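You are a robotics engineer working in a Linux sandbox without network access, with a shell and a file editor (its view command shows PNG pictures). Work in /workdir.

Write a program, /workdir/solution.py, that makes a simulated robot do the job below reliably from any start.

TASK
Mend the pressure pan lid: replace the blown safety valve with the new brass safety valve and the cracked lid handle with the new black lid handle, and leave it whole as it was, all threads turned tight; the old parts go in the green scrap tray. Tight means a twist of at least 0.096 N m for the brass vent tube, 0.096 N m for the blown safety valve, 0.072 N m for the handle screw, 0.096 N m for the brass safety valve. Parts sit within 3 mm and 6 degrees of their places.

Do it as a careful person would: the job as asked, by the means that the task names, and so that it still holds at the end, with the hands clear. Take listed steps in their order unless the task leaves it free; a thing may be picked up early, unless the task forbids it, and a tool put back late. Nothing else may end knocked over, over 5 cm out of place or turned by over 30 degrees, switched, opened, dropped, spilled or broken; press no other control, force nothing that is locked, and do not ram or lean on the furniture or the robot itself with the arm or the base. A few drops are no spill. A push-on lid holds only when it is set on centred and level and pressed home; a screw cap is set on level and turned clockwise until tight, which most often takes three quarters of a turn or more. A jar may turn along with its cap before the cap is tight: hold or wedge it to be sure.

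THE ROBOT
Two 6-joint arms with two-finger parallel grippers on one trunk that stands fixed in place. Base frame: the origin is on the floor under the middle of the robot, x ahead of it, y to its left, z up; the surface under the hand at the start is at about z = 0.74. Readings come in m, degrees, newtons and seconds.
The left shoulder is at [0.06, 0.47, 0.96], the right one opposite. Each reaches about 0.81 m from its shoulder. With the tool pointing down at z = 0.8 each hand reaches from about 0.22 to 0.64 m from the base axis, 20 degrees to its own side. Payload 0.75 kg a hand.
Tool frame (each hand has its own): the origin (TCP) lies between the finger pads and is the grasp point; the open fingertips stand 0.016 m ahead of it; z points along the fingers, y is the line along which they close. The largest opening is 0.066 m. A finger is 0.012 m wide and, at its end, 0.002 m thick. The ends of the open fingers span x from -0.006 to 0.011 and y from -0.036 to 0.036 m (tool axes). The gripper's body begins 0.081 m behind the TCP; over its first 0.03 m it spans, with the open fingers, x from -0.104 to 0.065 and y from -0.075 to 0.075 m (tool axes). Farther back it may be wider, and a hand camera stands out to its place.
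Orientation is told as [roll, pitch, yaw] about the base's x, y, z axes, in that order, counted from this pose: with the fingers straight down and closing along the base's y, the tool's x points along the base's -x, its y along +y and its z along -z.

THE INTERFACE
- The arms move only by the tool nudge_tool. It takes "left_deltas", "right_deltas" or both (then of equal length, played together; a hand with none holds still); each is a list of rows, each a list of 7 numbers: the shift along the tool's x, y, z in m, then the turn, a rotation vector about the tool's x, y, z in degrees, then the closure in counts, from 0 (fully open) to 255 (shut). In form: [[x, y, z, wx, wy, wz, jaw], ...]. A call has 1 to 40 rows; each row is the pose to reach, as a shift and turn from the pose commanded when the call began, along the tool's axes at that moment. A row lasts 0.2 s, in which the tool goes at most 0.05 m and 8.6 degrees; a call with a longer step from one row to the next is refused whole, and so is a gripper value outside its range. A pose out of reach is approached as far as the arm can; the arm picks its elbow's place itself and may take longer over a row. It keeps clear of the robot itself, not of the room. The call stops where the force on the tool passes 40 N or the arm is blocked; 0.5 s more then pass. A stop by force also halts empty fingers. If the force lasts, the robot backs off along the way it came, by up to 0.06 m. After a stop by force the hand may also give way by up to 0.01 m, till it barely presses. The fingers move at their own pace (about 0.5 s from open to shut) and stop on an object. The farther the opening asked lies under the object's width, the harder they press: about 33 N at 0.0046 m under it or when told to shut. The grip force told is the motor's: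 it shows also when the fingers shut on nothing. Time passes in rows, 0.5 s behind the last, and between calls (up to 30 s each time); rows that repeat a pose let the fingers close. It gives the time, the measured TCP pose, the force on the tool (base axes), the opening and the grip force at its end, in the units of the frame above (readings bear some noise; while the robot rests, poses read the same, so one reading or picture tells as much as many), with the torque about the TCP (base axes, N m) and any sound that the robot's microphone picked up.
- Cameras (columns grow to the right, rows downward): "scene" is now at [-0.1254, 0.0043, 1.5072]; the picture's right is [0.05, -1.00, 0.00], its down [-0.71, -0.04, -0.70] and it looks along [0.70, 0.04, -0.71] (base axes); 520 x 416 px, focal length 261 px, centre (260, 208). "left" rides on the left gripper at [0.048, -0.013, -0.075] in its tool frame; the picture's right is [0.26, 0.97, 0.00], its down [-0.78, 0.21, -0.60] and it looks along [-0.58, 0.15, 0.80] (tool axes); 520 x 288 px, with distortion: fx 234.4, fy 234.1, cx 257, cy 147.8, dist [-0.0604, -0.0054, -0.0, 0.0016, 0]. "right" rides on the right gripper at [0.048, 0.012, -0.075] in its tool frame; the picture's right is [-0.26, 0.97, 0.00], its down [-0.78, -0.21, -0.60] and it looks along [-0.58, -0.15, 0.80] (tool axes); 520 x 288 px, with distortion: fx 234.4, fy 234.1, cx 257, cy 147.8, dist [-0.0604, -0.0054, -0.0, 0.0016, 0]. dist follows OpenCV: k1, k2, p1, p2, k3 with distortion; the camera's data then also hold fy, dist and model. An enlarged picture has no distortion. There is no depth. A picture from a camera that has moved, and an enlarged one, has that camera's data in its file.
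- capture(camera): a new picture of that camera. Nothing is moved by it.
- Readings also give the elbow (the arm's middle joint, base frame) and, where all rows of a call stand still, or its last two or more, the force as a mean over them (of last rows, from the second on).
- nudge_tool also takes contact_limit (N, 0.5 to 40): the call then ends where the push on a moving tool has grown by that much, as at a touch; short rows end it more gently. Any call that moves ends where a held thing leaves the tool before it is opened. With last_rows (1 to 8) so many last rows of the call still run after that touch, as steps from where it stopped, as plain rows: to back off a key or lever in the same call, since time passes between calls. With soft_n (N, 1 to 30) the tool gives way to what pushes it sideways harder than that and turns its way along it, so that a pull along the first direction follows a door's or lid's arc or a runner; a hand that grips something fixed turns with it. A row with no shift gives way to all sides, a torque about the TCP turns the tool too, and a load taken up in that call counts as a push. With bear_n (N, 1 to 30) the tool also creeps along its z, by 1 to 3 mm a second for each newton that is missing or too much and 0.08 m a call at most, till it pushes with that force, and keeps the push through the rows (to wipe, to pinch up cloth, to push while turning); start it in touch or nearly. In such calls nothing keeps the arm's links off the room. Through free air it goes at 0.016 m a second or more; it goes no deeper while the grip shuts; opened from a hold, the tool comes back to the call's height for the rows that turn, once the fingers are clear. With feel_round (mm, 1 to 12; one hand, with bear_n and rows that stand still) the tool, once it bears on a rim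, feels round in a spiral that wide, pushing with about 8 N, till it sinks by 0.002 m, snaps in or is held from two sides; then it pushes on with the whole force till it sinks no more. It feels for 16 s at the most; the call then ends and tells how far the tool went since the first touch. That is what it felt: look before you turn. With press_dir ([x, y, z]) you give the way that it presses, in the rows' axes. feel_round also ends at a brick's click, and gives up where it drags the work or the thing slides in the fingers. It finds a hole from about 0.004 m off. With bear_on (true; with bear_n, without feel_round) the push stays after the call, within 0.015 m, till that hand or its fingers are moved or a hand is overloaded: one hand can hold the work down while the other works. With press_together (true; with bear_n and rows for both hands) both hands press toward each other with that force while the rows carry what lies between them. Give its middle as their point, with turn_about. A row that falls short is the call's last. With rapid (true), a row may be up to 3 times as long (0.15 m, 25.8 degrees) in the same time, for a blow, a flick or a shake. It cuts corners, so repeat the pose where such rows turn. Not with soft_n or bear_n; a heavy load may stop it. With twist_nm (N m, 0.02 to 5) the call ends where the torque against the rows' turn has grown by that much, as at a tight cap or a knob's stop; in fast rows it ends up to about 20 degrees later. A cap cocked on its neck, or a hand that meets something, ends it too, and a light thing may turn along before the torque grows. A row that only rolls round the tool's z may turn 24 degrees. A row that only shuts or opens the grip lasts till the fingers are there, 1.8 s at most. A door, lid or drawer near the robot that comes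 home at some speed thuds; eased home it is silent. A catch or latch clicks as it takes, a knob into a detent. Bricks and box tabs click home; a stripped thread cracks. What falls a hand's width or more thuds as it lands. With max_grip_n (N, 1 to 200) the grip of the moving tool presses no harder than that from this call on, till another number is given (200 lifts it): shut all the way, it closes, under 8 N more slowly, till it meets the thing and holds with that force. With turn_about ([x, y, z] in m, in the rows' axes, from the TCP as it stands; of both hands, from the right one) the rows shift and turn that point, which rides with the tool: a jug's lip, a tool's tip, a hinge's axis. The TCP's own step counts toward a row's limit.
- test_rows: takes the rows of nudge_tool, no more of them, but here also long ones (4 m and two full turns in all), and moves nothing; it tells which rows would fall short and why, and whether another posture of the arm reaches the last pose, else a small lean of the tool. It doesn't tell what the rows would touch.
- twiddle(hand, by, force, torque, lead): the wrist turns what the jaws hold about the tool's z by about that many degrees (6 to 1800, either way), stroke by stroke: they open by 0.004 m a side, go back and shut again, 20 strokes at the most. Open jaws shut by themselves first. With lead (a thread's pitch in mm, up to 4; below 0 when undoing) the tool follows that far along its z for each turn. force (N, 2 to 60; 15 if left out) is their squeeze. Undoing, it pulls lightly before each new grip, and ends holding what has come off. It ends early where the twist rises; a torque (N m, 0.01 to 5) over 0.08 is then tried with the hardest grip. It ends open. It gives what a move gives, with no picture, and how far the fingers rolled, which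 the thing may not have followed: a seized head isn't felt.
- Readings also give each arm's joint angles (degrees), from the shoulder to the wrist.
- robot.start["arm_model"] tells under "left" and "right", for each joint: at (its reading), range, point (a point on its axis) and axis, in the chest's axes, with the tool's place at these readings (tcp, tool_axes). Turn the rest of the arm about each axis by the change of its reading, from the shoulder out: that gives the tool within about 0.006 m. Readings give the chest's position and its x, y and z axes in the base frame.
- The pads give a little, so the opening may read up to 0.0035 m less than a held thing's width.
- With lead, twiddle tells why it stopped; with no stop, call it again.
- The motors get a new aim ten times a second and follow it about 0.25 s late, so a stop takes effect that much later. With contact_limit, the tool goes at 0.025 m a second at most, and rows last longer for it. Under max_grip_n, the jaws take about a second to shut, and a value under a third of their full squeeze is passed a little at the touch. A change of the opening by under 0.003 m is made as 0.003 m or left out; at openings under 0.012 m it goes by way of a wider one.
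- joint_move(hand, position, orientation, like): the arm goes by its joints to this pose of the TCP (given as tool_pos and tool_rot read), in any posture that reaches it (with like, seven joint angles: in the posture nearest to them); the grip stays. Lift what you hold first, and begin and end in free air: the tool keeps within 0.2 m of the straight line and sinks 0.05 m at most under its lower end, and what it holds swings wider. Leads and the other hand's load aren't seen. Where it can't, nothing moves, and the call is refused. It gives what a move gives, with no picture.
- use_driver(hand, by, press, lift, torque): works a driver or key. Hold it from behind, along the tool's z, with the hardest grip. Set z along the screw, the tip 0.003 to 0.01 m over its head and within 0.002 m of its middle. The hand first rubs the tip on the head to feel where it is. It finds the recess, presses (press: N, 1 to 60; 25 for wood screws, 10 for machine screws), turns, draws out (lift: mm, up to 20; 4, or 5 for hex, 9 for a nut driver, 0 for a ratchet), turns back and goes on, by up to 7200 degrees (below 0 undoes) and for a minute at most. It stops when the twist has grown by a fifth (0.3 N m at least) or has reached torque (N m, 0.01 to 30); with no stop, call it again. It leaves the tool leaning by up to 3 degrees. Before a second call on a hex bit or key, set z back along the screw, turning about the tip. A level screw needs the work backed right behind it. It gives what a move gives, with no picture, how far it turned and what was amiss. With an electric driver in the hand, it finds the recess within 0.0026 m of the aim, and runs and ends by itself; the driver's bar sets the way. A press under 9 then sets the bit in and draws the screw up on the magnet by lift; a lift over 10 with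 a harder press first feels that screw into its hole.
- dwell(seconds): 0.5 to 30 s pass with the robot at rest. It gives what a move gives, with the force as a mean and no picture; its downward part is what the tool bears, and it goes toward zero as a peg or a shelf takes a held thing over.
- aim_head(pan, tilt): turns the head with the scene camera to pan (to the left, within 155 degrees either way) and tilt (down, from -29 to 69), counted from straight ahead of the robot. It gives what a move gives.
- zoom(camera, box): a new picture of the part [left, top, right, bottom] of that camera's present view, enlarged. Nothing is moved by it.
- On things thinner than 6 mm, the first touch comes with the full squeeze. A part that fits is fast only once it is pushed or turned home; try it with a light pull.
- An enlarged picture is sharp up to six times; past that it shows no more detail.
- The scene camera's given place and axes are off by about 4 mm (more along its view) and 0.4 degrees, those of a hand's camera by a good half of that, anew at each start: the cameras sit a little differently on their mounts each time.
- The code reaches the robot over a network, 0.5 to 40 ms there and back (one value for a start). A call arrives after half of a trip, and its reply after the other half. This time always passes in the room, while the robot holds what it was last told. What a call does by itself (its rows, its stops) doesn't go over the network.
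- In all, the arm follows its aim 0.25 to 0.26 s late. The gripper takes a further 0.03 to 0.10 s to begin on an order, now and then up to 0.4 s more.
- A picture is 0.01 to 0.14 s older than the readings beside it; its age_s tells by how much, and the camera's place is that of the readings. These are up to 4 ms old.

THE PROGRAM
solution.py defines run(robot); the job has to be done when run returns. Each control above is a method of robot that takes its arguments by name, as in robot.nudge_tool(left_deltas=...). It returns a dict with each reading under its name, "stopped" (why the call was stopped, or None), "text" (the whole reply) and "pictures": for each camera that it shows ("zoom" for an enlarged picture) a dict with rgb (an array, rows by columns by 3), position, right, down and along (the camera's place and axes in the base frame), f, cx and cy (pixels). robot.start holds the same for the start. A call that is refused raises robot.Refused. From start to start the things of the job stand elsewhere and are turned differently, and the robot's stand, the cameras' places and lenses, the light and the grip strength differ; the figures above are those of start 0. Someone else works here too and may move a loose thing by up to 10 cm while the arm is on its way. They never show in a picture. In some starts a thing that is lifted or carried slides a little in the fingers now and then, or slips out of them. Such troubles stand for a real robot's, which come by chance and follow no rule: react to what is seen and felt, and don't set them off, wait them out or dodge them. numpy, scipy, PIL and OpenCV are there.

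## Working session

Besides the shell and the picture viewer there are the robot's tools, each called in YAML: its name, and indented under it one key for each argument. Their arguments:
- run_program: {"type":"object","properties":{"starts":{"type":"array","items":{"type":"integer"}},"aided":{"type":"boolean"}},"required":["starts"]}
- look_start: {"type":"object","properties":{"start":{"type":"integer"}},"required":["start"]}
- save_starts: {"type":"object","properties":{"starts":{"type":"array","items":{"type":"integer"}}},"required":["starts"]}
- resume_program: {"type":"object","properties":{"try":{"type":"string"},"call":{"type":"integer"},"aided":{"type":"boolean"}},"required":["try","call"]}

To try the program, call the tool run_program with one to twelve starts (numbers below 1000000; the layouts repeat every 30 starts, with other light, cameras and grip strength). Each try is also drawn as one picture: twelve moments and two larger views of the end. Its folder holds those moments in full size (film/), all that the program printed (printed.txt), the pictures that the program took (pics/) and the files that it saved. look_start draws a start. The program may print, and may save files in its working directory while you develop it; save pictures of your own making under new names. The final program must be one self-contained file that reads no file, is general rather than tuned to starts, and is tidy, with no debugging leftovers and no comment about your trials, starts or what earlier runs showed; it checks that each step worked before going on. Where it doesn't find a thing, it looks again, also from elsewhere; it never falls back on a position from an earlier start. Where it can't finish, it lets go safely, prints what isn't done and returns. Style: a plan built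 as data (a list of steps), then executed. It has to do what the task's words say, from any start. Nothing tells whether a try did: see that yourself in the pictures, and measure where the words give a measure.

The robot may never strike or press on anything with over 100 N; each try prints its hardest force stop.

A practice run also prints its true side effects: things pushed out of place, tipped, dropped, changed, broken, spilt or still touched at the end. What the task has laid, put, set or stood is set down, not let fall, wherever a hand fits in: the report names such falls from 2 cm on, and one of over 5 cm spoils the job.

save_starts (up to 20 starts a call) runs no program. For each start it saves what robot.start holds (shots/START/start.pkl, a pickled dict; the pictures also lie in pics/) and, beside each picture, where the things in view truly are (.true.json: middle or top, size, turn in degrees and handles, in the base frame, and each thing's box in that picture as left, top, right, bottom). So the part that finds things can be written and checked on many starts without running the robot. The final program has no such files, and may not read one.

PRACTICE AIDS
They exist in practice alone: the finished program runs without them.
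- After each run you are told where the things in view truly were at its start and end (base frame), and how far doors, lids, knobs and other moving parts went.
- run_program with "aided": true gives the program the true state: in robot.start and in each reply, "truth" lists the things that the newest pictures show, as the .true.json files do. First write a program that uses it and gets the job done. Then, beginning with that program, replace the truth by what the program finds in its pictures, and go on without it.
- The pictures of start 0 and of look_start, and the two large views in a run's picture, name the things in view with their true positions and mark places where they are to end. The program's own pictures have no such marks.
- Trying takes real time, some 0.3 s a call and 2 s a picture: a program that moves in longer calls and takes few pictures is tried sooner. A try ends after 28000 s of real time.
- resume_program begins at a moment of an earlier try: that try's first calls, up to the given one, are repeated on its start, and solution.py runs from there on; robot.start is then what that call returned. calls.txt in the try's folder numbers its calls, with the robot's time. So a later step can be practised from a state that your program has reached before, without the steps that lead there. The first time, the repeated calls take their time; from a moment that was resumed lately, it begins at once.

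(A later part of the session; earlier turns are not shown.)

```bash
cd /workdir && cat src/30_models.py src/40_arm.py
```

```text
# ---------------------------------------------------------------- the things, in mm
# Every part of the lid is drawn where it sits on the whole lid: origin on the table under the lid's
# middle, x along the handle. Screws and valves have their origin under the middle of the head.

def sections(*cuts):
    return [(x, side * y, z) for x, y, heights in cuts for side in (-1, 1) for z in heights]


def pair(corners, opening, **options):
    return [Solid([(x, side * (opening / MM / 2 + y), z) for x, y, z in corners], **options) for side in (-1, 1)]


def basin(half_x, half_y, corner, wall, top):
    """A tray: its outline, its floor and its four walls."""
    outline = [p for x in (-1, 1) for y in (-1, 1) for z in (0, top)
               for p in circle(corner, z, x * (half_x - corner), y * (half_y - corner), 24)]
    return ([Solid(outline, blocks=False), box(-half_x + 3, half_x - 3, half_y - 3, 0, 4, weight=0)]
            + [box(side * half_x, side * (half_x - wall), half_y - corner / 2, 0, top, weight=0) for side in (-1, 1)]
            + [box(corner / 2 - half_x, half_x - corner / 2, wall / 2, 0, top, side * (half_y - wall / 2), weight=0)
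               for side in (-1, 1)])


FINGER_END = [(-1.7, -0.07, 16), (8.34, -0.07, 16), (-1.7, 1.5, 16), (8.34, 1.5, 16)]
FINGER_TIP = FINGER_END + [(-12.2, 2.8, -14), (13, 2.8, -14), (-4, 19, -14), (14.2, 14.8, -14)]
FINGER = FINGER_END + [(-30.4, 7.8, -66), (21.1, 7.8, -66), (-8, 49.3, -66), (24.4, 37.8, -66)]
KNUCKLE = [(x, y, z) for y in (9, 27) for x, z in ((15, -24.5), (21.5, -39), (27.7, -51), (12, -70), (0, -70))]
FINGER_POINTS = np.vstack([samples(pair(FINGER_TIP, 0)[1:], 3.5 * MM), samples(pair(FINGER, 0)[1:] + pair(KNUCKLE, 0)[1:], 12 * MM)])
BODY_POINTS = MM * np.array([(x, y, -74) for x in np.linspace(-110, 70, 10) for y in np.linspace(-80, 80, 7)]
                            + [(x, y, -115) for x in (-110, 70) for y in np.linspace(-80, 80, 7)]
                            + [(x, y, -57) for x in (45, 70) for y in (-35, 0, 35)])
TIP = np.array([0.0, 0.0, 16 * MM])


def fingers(opening):
    return pair(FINGER_TIP, opening, fold=180)


def hand(opening):
    return pair(FINGER, opening, weight=0) + pair(KNUCKLE, opening, weight=0)


def hand_points(opening):
    finger = FINGER_POINTS + (0, opening / 2, 0)
    return np.vstack([finger, finger * (1, -1, 1), BODY_POINTS])


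SCREW = [lathe([(4.5, 0), (4.5, 2.8), (3.64, 4)]), Ring(0, 0, 4, 2.75), lathe([(2, -18), (2.5, -17.3), (2.5, 0)], fold=60)]
VALVE = [lathe([(10.35, 0), (10.35, 10.9)], n=6), lathe([(4.45, 10.9), (4.45, 12)]), lathe([(3.9, -7), (3.9, 0)])]
GUARD = [box(77, 121, 13, 50, 52), box(121, 123, 16.8, 50, 72)] + [Ring(x, 0, 52, 3.33) for x in (86, 110)]
HANDLE = [box(74, 124, 15, 36, 50),
          rounded(sections((36, 9.24, (53.2, 54.4)), (71.1, 11.94, (53.2, 54.4))), 3),
          rounded(sections((127.5, 10.7, (36.1, 46)), (160.6, 8.07, (36.1, 46))), 4),
          rounded(sections((160.6, 8.07, (36.1, 46)), (242, 11.4, (36.1, 46)), (247.4, 9.25, (36.1, 46)),
                           (250.9, 5.7, (36.1, 46))), 4),
          rounded(sections((235.9, 7.55, (3, 36)), (245.2, 7.55, (3, 36))), 3)]
HANDLE += [Ring(x, 0, 50, 3.16) for x in (86, 110)]
LID = [lathe([(98.3, 0), (98.3, 17.9)], n=96), lathe([(88.05, 20.3), (75.1, 26.6)], n=96),
       lathe([(11, 26.7), (9.5, 36.4)]), lathe([(10.5, 28.7), (9.53, 36.4)], 46), Ring(46, 0, 36.4, 4.4),
       box(75.4, 121.8, 13.55, 21, 36), lathe([(14.67, 46.7), (14.67, 67.85), (7.8, 71.4)]), lathe([(7.8, 71.4), (7.8, 80.7)])]
LID += [part for x in (86, 110) for part in (lathe([(4.82, 36), (4.82, 39.8), (4, 41.45)], x), Ring(x, 0, 41.45, 2.6))]
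RACK_TOP, RACK_HOLES = 19.0, ((-30.3, 3.1), (-70.4, 3.1), (-115.5, 4.45))
TRAY = basin(160, 110, 17, 5, 12.5) + [box(-134, -12.3, 13, 4, RACK_TOP), box(-66.3, -50.6, 19.5, 4, 40, 65.5)]
TRAY += [Ring(x, 0, RACK_TOP, radius, weight=2) for x, radius in RACK_HOLES]
SCRAP = basin(150, 80, 14, 4, 30)
DRIVER = moved([lathe([(10, -101), (15.5, -95), (16, -55), (14, -30), (10.5, -17)], n=24, fold=180),
                lathe([(10.5, -17), (11, -5), (7, 0)], n=24, fold=180), lathe([(2.5, 0), (2.5, 102)], n=12, fold=180)],
               pose((0, 0, 13 * MM), turn((0, 93.4, 0))))


# ---------------------------------------------------------------- the arms

JOINTS = [0, 1, 3, 4, 5, 6]
LEAD_UP = np.array([0.10, 0.52, 0.32, 0.10, 0.12, 0.10])
LEAD_DOWN = np.array([0.10, 0.98, 0.30, 0.10, 0.12, 0.10])
LEAD_AT_REST = (LEAD_UP - LEAD_DOWN) / 2
SOFTNESS = np.array([0.1, 0.22, 0.18, 0.0, 0.0, 0.0])
OFFSET_DOUBT = np.array([1.0, 1.0, 1.0, 2.0, 2.0, 2.0])
STICK = np.array([0.08, 0.12, 0.12, 0.10, 0.10, 0.10])
JOINT_CHOICES = [[j for j in range(6) if k >> j & 1] for k in range(1, 64)]
SHUT = 255.0
WRIST = np.array([0.0, 0.0, -0.2])


def jaw_for(opening):
    return float(np.interp(opening / MM, [0.0, 11.8, 14.0, 26.9, 45.1, 66.1], [SHUT, 210, 200, 150, 80, 0]))


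class Trouble(Exception):
    """A step did not work."""


class Link:
    """Calls the robot and keeps its newest readings."""

    def __init__(self, robot):
        self.robot, self.now, self.arms = robot, robot.start, []

    def call(self, control, **arguments):
        reply = getattr(self.robot, control)(**arguments)
        if "left_tool_pos" in reply:
            self.now = reply
            for arm in self.arms:
                arm.read()
        return reply

    def picture(self, camera):
        return self.call("capture", camera=camera)["pictures"][camera]

    def enlarged(self, camera, lens, point, span):
        """A picture that is about `span` high at a point. `lens` is the camera's whole view."""
        times = min(lens.height / (span * lens.scale(point)), 6.0)
        if times < 1.1:
            return self.picture(camera)
        half = np.array([lens.width, lens.height]) / times / 2
        middle = np.clip(lens.project(point), half, (lens.width, lens.height) - half)
        corners = [float(x) for x in (*(middle - half), *(middle + half))]
        return self.call("zoom", camera=camera, box=corners)["pictures"]["zoom"]


class Chain:
    """The kinematics of one arm, angles in degrees."""

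    def __init__(self, model, chest):
        self.zero = np.array(model["at"])[JOINTS]
        self.limits = np.array(model["range"])[JOINTS]
        self.points = carry(chest, np.array(model["point"])[JOINTS])
        self.axes = unit(np.array(model["axis"])[JOINTS]) @ chest[:3, :3].T
        u, _, v = np.linalg.svd(np.array(model["tool_axes"]).T)
        self.end = chest @ pose(model["tcp"], u @ v)

    def walk(self, joints):
        """The tool's pose, and a point on each joint's axis with its direction."""
        motion, points, axes = np.eye(4), [], []
        for point, axis, angle in zip(self.points, self.axes, joints - self.zero):
            points.append(carry(motion, point)), axes.append(motion[:3, :3] @ axis)
            rot = turn(axis * angle)
            motion = motion @ pose(point - rot @ point, rot)
        return motion @ self.end, np.array(points), np.array(axes)

    def forward(self, joints):
        return self.walk(joints)[0]

    def slopes(self, joints, point):
        """How a point that rides with the tool shifts (m) and turns (degrees) for a degree of each joint."""
        _, points, axes = self.walk(joints)
        return np.vstack([np.radians(np.cross(axes, point - points)).T, axes.T])

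    def solve(self, goal, joints):
        """The joint angles nearest to the given ones that reach a pose, or None."""
        joints, weights = np.array(joints, float), np.array([300.0] * 3 + [1.0] * 3)
        for _ in range(25):
            here = self.forward(joints)
            miss = twist_of(goal @ inv(here), here[:3, 3]) * weights
            if np.abs(miss).max() < 2e-3:
                return joints
            slopes = self.slopes(joints, here[:3, 3]) * weights[:, None]
            step = np.linalg.solve(slopes.T @ slopes + 1e-4 * np.eye(6), slopes.T @ miss)
            joints += step * min(1.0, 20 / max(np.abs(step).max(), 1e-9))
        return None


def between(a, b, share):
    return pose(a[:3, 3] + share * (b[:3, 3] - a[:3, 3]),
                turn(share * turn_of(b[:3, :3] @ a[:3, :3].T)) @ a[:3, :3])


def gap(a, b):
    """How far two poses lie apart, in m and in degrees."""
    return np.linalg.norm(a[:3, 3] - b[:3, 3]), np.linalg.norm(turn_of(a[:3, :3].T @ b[:3, :3]))


class Arm:
    """One arm with its hand and camera.

    The joints truly stand a few degrees off their readings; `offsets` is learnt from every look at a
    thing that lies level. They also stick, so `aim`, their command, is kept ahead of them."""

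    def __init__(self, link, side):
        self.link, self.side = link, side
        start = link.robot.start
        chest = pose(start["chest position"], np.array(start["chest axes"], float).T)
        self.chain = Chain(start["arm_model"][side], chest)
        self.offsets, self.doubt = np.zeros(6), np.diag(OFFSET_DOUBT ** 2)
        self.learnt_at = None
        self.jaw, self.touching, self.calibrated = 0.0, False, False
        self.read()
        self.lens = View(start["pictures"][side])
        self.mount = inv(self.told) @ self.lens.camera
        self.aim = self.joints + self.felt_lead()
        link.arms.append(self)

    def reading(self, name):
        return np.array(self.link.now[f"{self.side}_{name}"], float)

    def read(self):
        rot = Rotation.from_euler("xyz", self.reading("tool_rot"), degrees=True).as_matrix() @ DOWNWARD
        self.told = pose(self.reading("tool_pos"), rot)
        angles = self.reading("joint angles")[JOINTS]
        solved = self.chain.solve(self.told, angles)
        self.joints = angles if solved is None else solved
        self.opening = float(self.reading("opening"))
        self.force = self.reading("mean force" if f"{self.side}_mean force" in self.link.now else "wrist_force")
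        self.torque = float(-self.reading("torque") @ rot[:, 2])

    def felt_lead(self):
        """How far the commands lead the joints, by the force reading. Friction shows in it only by half."""
        wrist = self.chain.walk(self.joints)[1][4]
        torques = -np.degrees(self.force @ self.chain.slopes(self.joints, wrist)[:3])
        return SOFTNESS * torques * (1 if self.touching else 2)

    @property
    def place(self):
        return self.chain.forward(self.joints + self.offsets)

    def distance(self, points):
        """How far points lie from the shoulder, seen from above."""
        return np.linalg.norm((points - self.chain.points[0])[..., :2], axis=-1)

    def joints_for(self, goal, near):
        joints = self.chain.solve(goal, near + self.offsets)
        return None if joints is None else joints - self.offsets

    def posture(self, goal):
        """The joint angles that reach a pose with the elbow up and the wrist bent down, or None."""
        chain, joints = self.chain, self.chain.zero.copy()
        if self.distance(carry(goal, WRIST)) > 0.59:
            return None
        bearings = [np.degrees(np.arctan2(*(a[:3, 3] - chain.points[0])[1::-1])) for a in (chain.end, goal)]
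        joints[0] += (bearings[1] - bearings[0]) * np.sign(chain.axes[0][2])
        here, _, axes = chain.walk(joints)
        rest = goal[:3, :3] @ (align(here[:3, 2], goal[:3, 2]) @ here[:3, :3]).T
        joints[5] += turn_of(rest) @ goal[:3, 2] * np.sign(axes[5] @ here[:3, 2])
        joints = self.joints_for(goal, joints)
        if joints is None:
            return None
        joints[5] = wrap(joints[5])
        inside = (joints > chain.limits[:, 0] + 4) & (joints < chain.limits[:, 1] - 4)
        return joints if inside.all() and joints[2] > 25 and joints[4] > 8 and abs(joints[3]) < 110 else None

    def strain(self, goal):
        """How awkward a pose is for the arm: 0 where it is easy, infinite out of reach."""
        joints = self.posture(goal)
        if joints is None:
            return np.inf
        over = np.array([72 - joints[2], joints[2] - 140, 35 - joints[4], joints[4] - 110,
                         abs(joints[3]) - 55, abs(joints[5]) - 145])
        return float(((np.maximum(over, 0) / 12) ** 2).sum() + (joints[5] / 250) ** 2)

    # ------------------------------------------------------------ moving

    def set_jaw(self, opening):
        if opening is not None:
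            self.jaw = jaw_for(opening)

    def play(self, aims, jaws=None, **options):
        """One call through the given joint commands. Gives why it was stopped, or None."""
        back = inv(self.chain.forward(self.aim))
        steps = [back @ self.chain.forward(aim) for aim in aims]
        jaws = [self.jaw] * len(aims) if jaws is None else jaws
        rows = [[float(x) for x in (*step[:3, 3], *turn_of(step[:3, :3]), jaw)] for step, jaw in zip(steps, jaws)]
        stopped = self.link.call("nudge_tool", **{f"{self.side}_deltas": rows}, **options)["stopped"]
        lead = self.felt_lead()
        if not stopped:
            asked = aims[-1] - self.joints
            lead = asked if self.touching else np.where(SOFTNESS > 0, (asked + lead) / 2, np.clip(asked, -LEAD_UP, LEAD_UP))
        self.aim = self.joints + lead
        return stopped

    def run(self, aims, jaws=None):
        stopped = self.play(aims, jaws)
        if stopped:
            raise Trouble(f"the {self.side} arm stopped: {stopped}")

    def route(self, goals, pace, turn_pace):
        """Joint commands along straight lines through the goals, each joint led by what it sticks."""
        aims, here, joints, lead = [], self.place, self.joints, self.aim - self.joints
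        for goal in goals:
            length, angle = gap(here, goal)
            rows = int(max(1, np.ceil(length / pace), np.ceil(angle / turn_pace)))
            for row in range(1, rows + 1):
                reached = self.joints_for(between(here, goal, row / rows), joints)
                if reached is None:
                    raise Trouble(f"a place is out of the {self.side} arm's reach")
                way = reached - joints
                lead = lead + np.minimum(np.abs(way) * rows / 0.1, 1) * (np.where(way > 0, LEAD_UP, -LEAD_DOWN) - lead)
                aims.append(reached + lead)
                joints = reached
            here = goal
        return aims

    def move(self, *goals, opening=None, pace=0.025, turn_pace=6.0):
        self.set_jaw(opening)
        self.touching = False
        aims = self.route(goals, pace, turn_pace)
        for part in np.array_split(np.array(aims), int(np.ceil(len(aims) / 24))):
            self.run(list(part))

    def push(self, newtons):
        """What the joint commands must lead by to press straight down."""
        return -newtons * SOFTNESS * np.degrees(self.chain.slopes(self.joints, self.told[:3, 3])[2])

    def bear(self, newtons=0.0):
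        """Take the strain off the joints, so that they don't creep on, and leave a push straight down."""
        self.touching = newtons > 0
        self.play([self.joints + LEAD_AT_REST + self.push(newtons)] * 3)

    def step(self, chosen, by, rows=1):
        """Turn only the chosen joints."""
        aim, way = self.joints + LEAD_AT_REST, np.zeros(6)
        aim[chosen] = self.joints[chosen] + np.where(by > 0, LEAD_UP[chosen], -LEAD_DOWN[chosen])
        way[chosen] = by
        rows = max(rows, int(np.ceil(np.abs(by).sum() / 3)))
        self.run([aim + way * min(row / rows, 1) for row in range(rows + 2)])

    def slopes(self, point):
        return self.chain.slopes(self.joints + self.offsets, carry(self.place, point))

    def miss(self, goal, point):
        """The shift and turn, in the base frame, that would take a point of the tool to its goal."""
        return twist_of(goal @ inv(self.place), carry(self.place, point))

    def settle(self, goal, point=TIP, within=1.2 * MM):
        """Small steps, each by the joints that suit it best, till the tool is near its goal."""
        self.touching = False
        weights = np.array([1 / within] * 3 + [1.5] * 3)
        for _ in range(4):
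            want, slopes = self.miss(goal, point) * weights, self.slopes(point) * weights[:, None]
            if np.abs(want).max() < 1:
                break
            options = []
            for chosen in JOINT_CHOICES:
                part = slopes[:, chosen]
                step = np.linalg.lstsq(part, want, rcond=None)[0]
                options.append((((part @ step - want) ** 2).sum() + ((part * STICK[chosen]) ** 2).sum(), chosen, step))
            _, chosen, step = min(options, key=lambda option: option[0])
            self.step(chosen, 0.9 * step)

    def line_up(self, goal, point=TIP, sinking=False, within=0.25 * MM):
        """Turn the wrist, which hardly sticks, till a point of the tool is right over its goal, or till
        `sink` would take it there."""
        self.touching = False
        weights = np.array([1 / within, 1 / within, 2.5])
        for _ in range(5):
            miss, slopes = self.miss(goal, point), self.slopes(point)
            way = slopes[:, 1] / slopes[2, 1] if sinking else np.eye(6)[2]
            miss = (miss - way * miss[2])[[0, 1, 5]] * weights
            slopes = (slopes - np.outer(way, slopes[2]))[[0, 1, 5], 3:] * weights[:, None]
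            if np.abs(miss).max() < 1:
                break
            by = np.linalg.solve(slopes.T @ slopes + 0.3 * np.eye(3), slopes.T @ miss)
            useful = np.abs(by) * np.linalg.norm(slopes, axis=0) > 0.4
            if useful.any():
                self.step(np.arange(3, 6)[useful], by[useful])

    def height(self, point=TIP):
        return carry(self.place, point)[2]

    def plumb(self, level, point=TIP):
        """Take a point straight up or down to a height, by the shoulder and the wrist alone."""
        way = level - self.height(point)
        self.touching = False
        by = np.linalg.lstsq(self.slopes(point)[:3, [1, 3, 4]], way * UP, rcond=0.05)[0]
        self.step([1, 3, 4], by, rows=1 + int(abs(way) / (3 * MM)))

    def sink(self, level, point=TIP, spare=2.5 * MM):
        """Lower a point to a height by the shoulder alone, pressing lightly on what stops it. Gives how
        far above that height it stays."""
        for extra in (0.0, spare):
            way = level - self.height(point)
            if way < -0.3 * MM:
                self.touching = True
                self.step([1], np.array([(way - extra) / self.slopes(point)[2, 1]]), rows=1 + int(-way / (2.5 * MM)))
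        return self.height(point) - level

    def grip(self, opening):
        """Move only the fingers. Gives the opening reached."""
        self.set_jaw(opening)
        self.play([self.aim] * 2)
        return self.opening

    def rolled(self, degrees):
        """The present command with the hand rolled clockwise, as seen from above."""
        _, _, axes = self.chain.walk(self.joints)
        return self.aim + np.r_[np.zeros(5), degrees * np.sign(axes[5] @ self.told[:3, 2])]

    def roll_rows(self, start, end, jaw, pace=23.5, push=0.0):
        steps = max(1, int(np.ceil(abs(end - start) / pace)))
        return [(self.rolled(start + (end - start) * (k + 1) / steps) + push, jaw) for k in range(steps)]

    def strokes(self, starts, end):
        """For each start: roll there with open fingers, grip, roll to `end` degrees and let go."""
        rows, angle = [], 0.0
        for start in starts:
            rows += self.roll_rows(angle, start, self.jaw) + self.roll_rows(start, start, SHUT)
            rows += self.roll_rows(start, end, SHUT) + self.roll_rows(end, end, SHUT) + self.roll_rows(end, end, self.jaw)
            angle = end
        rows += self.roll_rows(angle, 0.0, self.jaw)
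        for part in np.array_split(np.arange(len(rows)), int(np.ceil(len(rows) / 40))):
            self.run(*zip(*[rows[k] for k in part]))

    def roll(self, degrees, pace=23.5, **options):
        """Roll clockwise and stay. Gives why the roll was stopped, or None."""
        aims = [aim for aim, _ in self.roll_rows(0.0, degrees, self.jaw, pace)]
        return self.play(aims + aims[-1:], **options)

    # ------------------------------------------------------------ seeing

    def views(self, point, *spans):
        """Pictures that are about so high at a point."""
        self.lens.camera = self.place @ self.mount
        return [View(self.link.enlarged(self.side, self.lens, point, span), self.lens.camera) for span in spans]

    def in_view(self):
        """The hand, as something that hides other things."""
        return hand(self.opening), self.place, 1.0 * MM

    def sight(self, views, model, place, about, strays, others):
        """Fit a thing that lies level, and improve the joint offsets by it. Each of `strays` is a guess at
        how far (m, degrees) it may lie from `place`; the later ones serve where the first fits poorly."""
        doubt = np.zeros((10, 10))
        doubt[:6, :6] = self.doubt
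        if self.learnt_at is not None:
            travel = np.abs(self.joints - self.learnt_at)
            doubt[:6, :6] += np.diag(0.02 ** 2 + (0.004 * travel) ** 2 + (0.002 * travel[:5].sum()) ** 2)
        slopes = np.zeros((6, 10))
        slopes[:, :6] = -self.chain.slopes(self.joints + self.offsets, carry(place, about))
        slopes[:3, 6:9], slopes[5, 9] = np.eye(3), 1.0
        slopes = np.kron(np.eye(2), place[:3, :3].T) @ slopes
        priors = [doubt + np.diag([0.0] * 6 + [far, far, 0.4 * MM, turned]) ** 2 for far, turned in strays]
        spreads = [slopes @ prior @ slopes.T + doubts(0.2 * MM, 0.1) for prior in priors]
        seen, which = find_any(views, model, place, spreads, about, others)
        if seen.score < FAIR:
            return seen
        gain = priors[which] @ slopes.T @ np.linalg.inv(spreads[which])
        change = gain @ twist_of(inv(place) @ seen.place, about)
        self.doubt = (priors[which] - gain @ (spreads[which] - seen.doubt) @ gain.T)[:6, :6]
        before = self.place
        self.offsets, self.learnt_at = self.offsets + change[:6], self.joints
        for view in views:
            view.camera = self.place @ self.mount
        found = self.place @ inv(before) @ seen.place
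        level = spin(yaw_of(found))
        seen.place = pose(carry(found, about) - carry(level, about)) @ level
        return seen

    def calibrate(self):
        """Find how the camera sits on its mount, from how it sees the fingers."""
        about, groups = np.array([0.003, 0, 0.016]), []
        for opening in (0.014, 0.05):
            self.grip(opening)
            tips = [about] if opening < 0.02 else [about + (0, side * self.opening / 2, 0) for side in (-1, 1)]
            views = [self.views(carry(self.place, tip - (0, 0, 0.006)), 0.034)[0] for tip in tips]
            for view in views:
                view.camera, view.model = self.mount, fingers(self.opening)
            groups += views
        tries = [fit(groups, None, place, doubts(3 * MM, 0.25), self.mount[:3, 3], expected=np.eye(4), start=3 * MM)
                 for _, place in seek(groups[0], groups[0].model, [np.eye(4)], 7 * MM, about, grain=0.3 * MM)]
        best = max(tries, key=lambda f: f.score)
        if best.score < FAIR:
            raise Trouble(f"the {self.side} camera does not show the fingers clearly")
        self.mount, self.calibrated = inv(best.place) @ self.mount, True
```

```bash
cd /workdir && cat src/50_things.py src/60_bench.py
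```

```text
# ---------------------------------------------------------------- what is known of the things

Grip = namedtuple("Grip", "tool width cost")
Thread = namedtuple("Thread", "pitch length period opening rest press twist")
Post = namedtuple("Post", "seat tool half")


def grips(pinches, pads):
    """All ways to hold a thing, each as the tool's pose in the thing's frame. A pinch is a point, the line
    to close along, the width there and a cost; a pad is where that point lies on the fingers, and a cost."""
    for point, line, width, cost in pinches:
        for y in (unit(line), -unit(line)):
            for angle in np.arange(0, 360, 7.5):
                x = turn(y * angle) @ unit(np.cross(y, UP + (1e-6, 0, 0)))
                rot = np.array([x, y, np.cross(x, y)]).T
                for across, deep, extra in pads:
                    tool = pose(np.array(point) * MM - rot @ (TIP + (across * MM, 0, -deep * MM)), rot)
                    yield Grip(tool, width * MM, cost + extra)


def round_about(point, angles, width, cost=0.0):
    return [(point, turn((0, 0, angle))[:, 0], width, cost) for angle in angles]


class Kind:
    """One sort of thing: where to look at it (`focus`, in pictures so high), the point that goes first into
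    its seat (`foot`), how to hold it, and which of its sides can lie down."""

    def __init__(self, model, focus, spans, foot=(0, 0, 0), pinches=(), pads=(), downs=(), thread=None):
        self.model, self.spans, self.thread = model, spans, thread
        self.focus, self.foot = np.array(focus) * MM, np.array(foot) * MM
        self.grips = list(grips(pinches, pads))
        corners = np.vstack([part.points for part in model])
        self.size = np.ptp(corners, axis=0).max()
        self.points = samples(model, self.size / 16)
        faces, middle = ConvexHull(corners).equations[:, :3], (corners.min(0) + corners.max(0)) / 2
        self.rests = []
        for down in downs:
            tilt = pose(rot=align(faces[(faces @ unit(down)).argmax()], -UP))
            self.rests.append(shift(*-carry(tilt, middle)[:2], -carry(tilt, corners)[:, 2].min()) @ tilt)


X, Y = np.eye(3)[:2]
SCREWS = Kind(SCREW, (0, 0, -4), (0.10, 0.036), (0, 0, -18), round_about((0, 0, 1.5), range(0, 180, 30), 9.0),
              [(2, 3.5, 0), (5, 3.5, 0.3), (2, 2, 0.6), (5, 2, 0.9)], [(1, 0, -0.1), UP], Thread(0.8 * MM, 4.8 * MM, None, 0.013, 4, 6, 0.13))
VALVES = Kind(VALVE, (0, 0, 3), (0.10, 0.04), (0, 0, -7),
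              round_about((0, 0, 5.5), (30, 90, 150), 17.9) + round_about((0, 0, 5.5), (0, 60, 120), 20.7, 2.0),
              [(2, 6, 0), (4, 4, 0.4), (5, 2.5, 1.0)], [-UP, (0.866, 0.5, 0), UP], Thread(1.3 * MM, 4.0 * MM, 60, 0.028, 0, 14, 0.2))
GUARDS = Kind(GUARD, (105, 0, 54), (0.11, 0.055), (98, 0, 50),
              [((122, 0, 63), Y, 33.6, 0), ((100, 0, 51), Y, 26, 3), ((88, 0, 51), UP, 2, 3), ((122, 0, 64), X, 2, 3)],
              [(2.5, 6, 0), (4, 3, 1)], [-UP, X, Y, -Y, (-0.41, 0, 0.91)])
HANDLES = Kind(HANDLE, (112, 0, 48), (0.2, 0.075), (98, 0, 36),
               [((x, 0, z), line, width, cost) for x, z, wide, cost in ((112, 44, 30, 0), (140, 41, 27.4, 0.3), (175, 41, 25.3, 0.5))
                for line, width in ((Y, wide), (UP, 16))], [(3, 5.5, 0), (4, 3, 1)], [(-0.2, 0, -1), Y, -Y, UP])
LIDS = Kind(LID, (85, 0, 45), (0.2, 0.06), pinches=[((95, 0, 40), Y, 30, 0)], pads=[(3, 10, 0), (3, 3, 1)])
TRAYS = Kind(TRAY, (-50, 0, 19), (0.2, 0.06))
SCRAPS = Kind(SCRAP, (0, 0, 15), (0.3,))
DRIVERS = Kind(DRIVER, (-50, 0, 15), (0.2,))


def work_pose(x, z, lean=0.0):
    return shift(x * MM, 0, z * MM) @ pose(rot=turn((0, -lean, 0)) @ DOWNWARD) @ shift(-0.4 * MM, 0, -TIP[2])


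INNER = Post(shift(86 * MM, 0, 52 * MM), work_pose(86, 52), 19)
OUTER = Post(shift(110 * MM, 0, 52 * MM), work_pose(110, 53.7, 13), 21)
VENT = Post(shift(46 * MM, 0, 36.4 * MM), work_pose(46, 39), 30)


class Thing:
    """A thing and its `seat` on its `holder`: a tray, the lid, an arm or, without one, the table."""

    def __init__(self, name, kind, holder=None, seat=None, seen=True):
        self.name, self.kind, self.holder, self.seat = name, kind, holder, seat
        self.seen, self.lost = seen, False
        self.viewer, self.stray, self.wound = None, None, 0.0

    @property
    def place(self):
        return self.seat if self.holder is None else self.holder.place @ self.seat

    @property
    def focus(self):
        return carry(self.place, self.kind.focus)

    def put(self, holder, place):
        self.holder, self.seat = holder, place if holder is None else inv(holder.place) @ place


class Spot:
    """Where a thing is to go: any of some seats on a holder, `depth` deep in a hole."""

    def __init__(self, holder, seats, depth=0.0):
        self.holder, self.seats, self.depth = holder, seats, depth

    def place(self, seat):
        return seat if self.holder is None else self.holder.place @ seat


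class Lost(Trouble):
    """A thing is not where it was thought to be."""

    def __init__(self, thing):
        super().__init__(f"the {thing.name} is not where it was")
        thing.lost = True


# ---------------------------------------------------------------- the bench: seeing it and moving over it

STILL, NUDGED, UNSURE = (0.7 * MM, 0.4), (2 * MM, 2.0), (9 * MM, 4.0)
IN_HAND = [((1.2 * MM, 0.3 * MM, 1.2 * MM), (1.5, 3, 2)), ((4 * MM, 0.5 * MM, 4 * MM), (4, 14, 8))]
AT_REST = [((1.5 * MM, 1.5 * MM, 0.6 * MM), (2, 2, 3)), ((8 * MM, 8 * MM, 1.5 * MM), (5, 5, 14))]


class Bench:
    """The two arms and what they know of the things on the table."""

    def __init__(self, robot):
        self.link = Link(robot)
        self.left, self.right = self.arms = Arm(self.link, "left"), Arm(self.link, "right")
        self.lid, self.tray, self.scrap = self.bases = (
            Thing("lid", LIDS), Thing("repair tray", TRAYS), Thing("scrap tray", SCRAPS))
        things = [*self.bases,
                  Thing("cracked handle", HANDLES, self.lid, np.eye(4)),
                  Thing("guard", GUARDS, self.lid, np.eye(4)),
                  Thing("inner screw", SCREWS, self.lid, INNER.seat),
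                  Thing("outer screw", SCREWS, self.lid, OUTER.seat),
                  Thing("blown valve", VALVES, self.lid, VENT.seat, seen=False),
                  Thing("new handle", HANDLES, self.tray, shift(-144.4 * MM, 65.9 * MM, 4 * MM)),
                  Thing("screwdriver", DRIVERS, self.tray, shift(0, -62.5 * MM, 4 * MM), seen=False),
                  Thing("new valve", VALVES)]
        self.things = {thing.name: thing for thing in things}
        self.edges = None

    def other(self, arm):
        return self.right if arm is self.left else self.left

    def known(self, *without):
        """The things whose place is known, but for the given ones and what rides on those."""
        def sure(thing):
            return not isinstance(thing, Thing) or (
                thing.seat is not None and not thing.lost and thing not in without and sure(thing.holder))
        return [thing for thing in self.things.values() if sure(thing)]

    def held(self, arm):
        return next((thing for thing in self.known() if thing.holder is arm), None)

    def solids(self, *without):
        return [part.moved(thing.place) for thing in self.known(*without) if thing.holder not in self.arms
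                for part in thing.kind.model if part.blocks]

    def hiders(self, arm, point, *without):
        """What may stand between an arm's camera and a point."""
        return [arm.in_view()] + [(thing.kind.model, thing.place, (0.7 if thing.seen else 2) * MM) for thing in self.known()
                                  if thing not in without and np.linalg.norm(thing.focus - point) < 0.1 + thing.kind.size]

    def whole(self, base, without=None):
        """The parts that have been seen to ride on a tray or the lid, and the model of it with them."""
        riders = [thing for thing in self.known(without) if thing.holder is base and thing.seen]
        return riders, base.kind.model + [part for thing in riders for part in moved(thing.kind.model, thing.seat)]

    # ------------------------------------------------------------ the hand cameras

    def sight(self, arm, views, base, point, without=None):
        """Correct the place of a tray or the lid, and the arm's joint offsets. Tells whether it was there."""
        riders, model = self.whole(base, without)
        strays = [base.stray, UNSURE] if base.viewer is arm else [UNSURE]
        seen = arm.sight(views, model, base.place, carry(inv(base.place), point), strays, self.hiders(arm, point, base, *riders))
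        if seen.score >= FAIR:
            base.seat, base.viewer, base.stray = seen.place, arm, STILL
        return seen.score >= FAIR

    def refit(self, arm, views, thing, slacks):
        """Correct the place of a part. `slacks` say how far it may have shifted and turned: along the tool's
        axes if it is held, else along the table's. Tells whether it was there."""
        axes = thing.place[:3, :3].T @ (arm.place[:3, :3] if thing.holder is arm else np.eye(3))
        seen, _ = find_any(views, thing.kind.model, thing.place, [doubts(*slack, axes) for slack in slacks],
                           thing.kind.focus, self.hiders(arm, thing.focus, thing))
        if seen.score >= FAIR:
            thing.put(thing.holder, seen.place)
            thing.seen, thing.viewer = True, arm
        return seen.score >= FAIR

    def examine(self, arm, thing, slacks=AT_REST):
        """Look at a thing from where the hand is, and at what it lies on."""
        views = arm.views(thing.focus, *thing.kind.spans)
        base = thing if thing in self.bases else thing.holder
        if base in self.bases and not self.sight(arm, views, base, thing.focus, None if base is thing else thing):
            raise Lost(base)
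        if base is None and thing.viewer is not arm:
            slacks = slacks[1:]
        if base is not thing and not self.refit(arm, views[::-1] if base and thing.seen else views, thing, slacks):
            raise Lost(thing)

    def vantage(self, arm, point, height, side=0.0):
        """A pose from which the hand's camera has a clear view of a point."""
        way = point - arm.chain.points[0]
        facing = pose(point, turn((0, 0, np.degrees(np.arctan2(way[1], way[0])))))
        poses = [facing @ pose(rot=turn((0, -lean, 0))) @ spin(side) @ pose(rot=DOWNWARD) @ shift(0, 0, -height - TIP[2])
                 for lean in (0, 12, 24, 36)]
        strains = [arm.strain(tool) + 0.5 * k for k, tool in enumerate(poses)]
        return poses[int(np.argmin(strains))]

    def visit(self, arm, thing):
        if thing.holder is None and thing not in self.bases and arm.learnt_at is None:
            self.visit(arm, min(self.bases, key=lambda base: arm.distance(base.focus)))
        self.travel(arm, self.vantage(arm, thing.focus, 0.06 if arm.learnt_at is not None else 0.09), 0.06)
        self.examine(arm, thing)

    # ------------------------------------------------------------ moving

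    def outline(self, arm, opening=None):
        """Points of the hand and of what it holds, in the tool's frame."""
        thing = self.held(arm)
        if thing:
            return np.vstack([hand_points(arm.opening), carry(thing.seat, thing.kind.points)])
        return np.vstack([hand_points(arm.opening), hand_points(opening or arm.opening)])

    def travel(self, arm, goal, opening=None):
        """Go up, across and down again, no higher than it takes to clear everything."""
        if self.other(arm).distance(self.other(arm).place[:3, 3]) > 0.3 and not self.parking:
            self.park(self.other(arm))
        end = arm.posture(goal)
        if end is None:
            raise Trouble(f"a place is out of the {arm.side} arm's reach")
        start, points, solids = arm.place, self.outline(arm, opening), self.solids()
        shares = np.linspace(0, 1, 2 + int(max(gap(start, goal)[0] / 0.02, np.abs(end - arm.joints).max() / 6)))
        path = [arm.chain.forward(arm.joints + arm.offsets + share * (end - arm.joints)) for share in shares]
        margin, level = (14 if self.held(arm) else 22) * MM, min(start[2, 3], goal[2, 3])
        for share, tool in zip(shares, path):
            tool[2, 3] = max(level, start[2, 3] + share * (goal[2, 3] - start[2, 3]))
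            while clearance(solids, carry(tool, points), margin) < margin:
                level = tool[2, 3] = tool[2, 3] + 4 * MM
        for tool in path:
            tool[2, 3] = max(tool[2, 3], level)
        if level > start[2, 3] + 3 * MM:
            arm.move(path[0], pace=0.012)
        arm.move(*path[1:], opening=opening)
        if level > goal[2, 3] + 3 * MM:
            arm.move(goal, pace=0.012)

    parking = False

    def park(self, arm):
        """Take an arm out of the way and out of the head camera's view."""
        goal = pose(arm.chain.points[0] * (1, 1.17, 0) + (0.22, 0, 1.08), DOWNWARD)
        if gap(arm.place, goal)[0] > 0.04:
            self.parking = True
            try:
                if arm.height() < TABLE + 0.12:
                    arm.move(shift(0, 0, 0.05) @ arm.place, pace=0.012)
                self.travel(arm, goal)
            finally:
                self.parking = False

    # ------------------------------------------------------------ finding room

    def room(self, points, solids, on_table):
        """How far points lie, seen from above, from what stands higher than they do and from the table's edge."""
        out = -(points[:, :2] @ self.edges[:, :2].T + self.edges[:, 2]).max(1) if on_table else np.ones(len(points))
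        for solid in solids:
            if solid.points[:, 2].max() > points[0, 2]:
                out = np.minimum(out, solid.depth(points))
        return out

    def free_seats(self, thing, holder, rest, arms):
        """For each of eight headings the best free seat on a tray's floor or the table, the best first."""
        if holder:
            half, frame = holder.kind.model[0].points.max(0) - 0.025, holder.place @ shift(0, 0, 4 * MM)
        else:
            half, frame = (0.24, 0.5), shift(0.44, 0.1, TABLE)
        grid = np.array([(x, y, 0) for x in np.arange(-half[0], half[0], 0.015) for y in np.arange(-half[1], half[1], 0.015)])
        middles, solids = carry(frame, grid), self.solids(thing)
        effort = np.linalg.norm(middles - thing.focus, axis=1) / 0.3
        for arm in arms:
            effort += (np.maximum(np.abs(arm.distance(middles) - 0.4) - 0.09, 0) / 0.05) ** 2
        options = []
        for heading in range(0, 360, 45):
            shadow = carry(spin(heading) @ rest, thing.kind.points) * (1, 1, 0)
            shadow = shadow[np.unique((shadow / 0.018).round(), axis=0, return_index=True)[1]] + 5 * MM * UP
            room = self.room(carry(frame, (grid[:, None] + shadow).reshape(-1, 3)), solids, holder is None)
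            cost = effort + (np.maximum(0.04 - room.reshape(len(grid), -1).min(1), 0) / 0.009) ** 2
            seat = frame @ flat(*grid[cost.argmin()], heading) @ rest
            options.append((cost.min(), inv(holder.place) @ seat if holder else seat))
        options.sort(key=lambda option: option[0])
        return [seat for cost, seat in options if cost < options[0][0] + 2]
```

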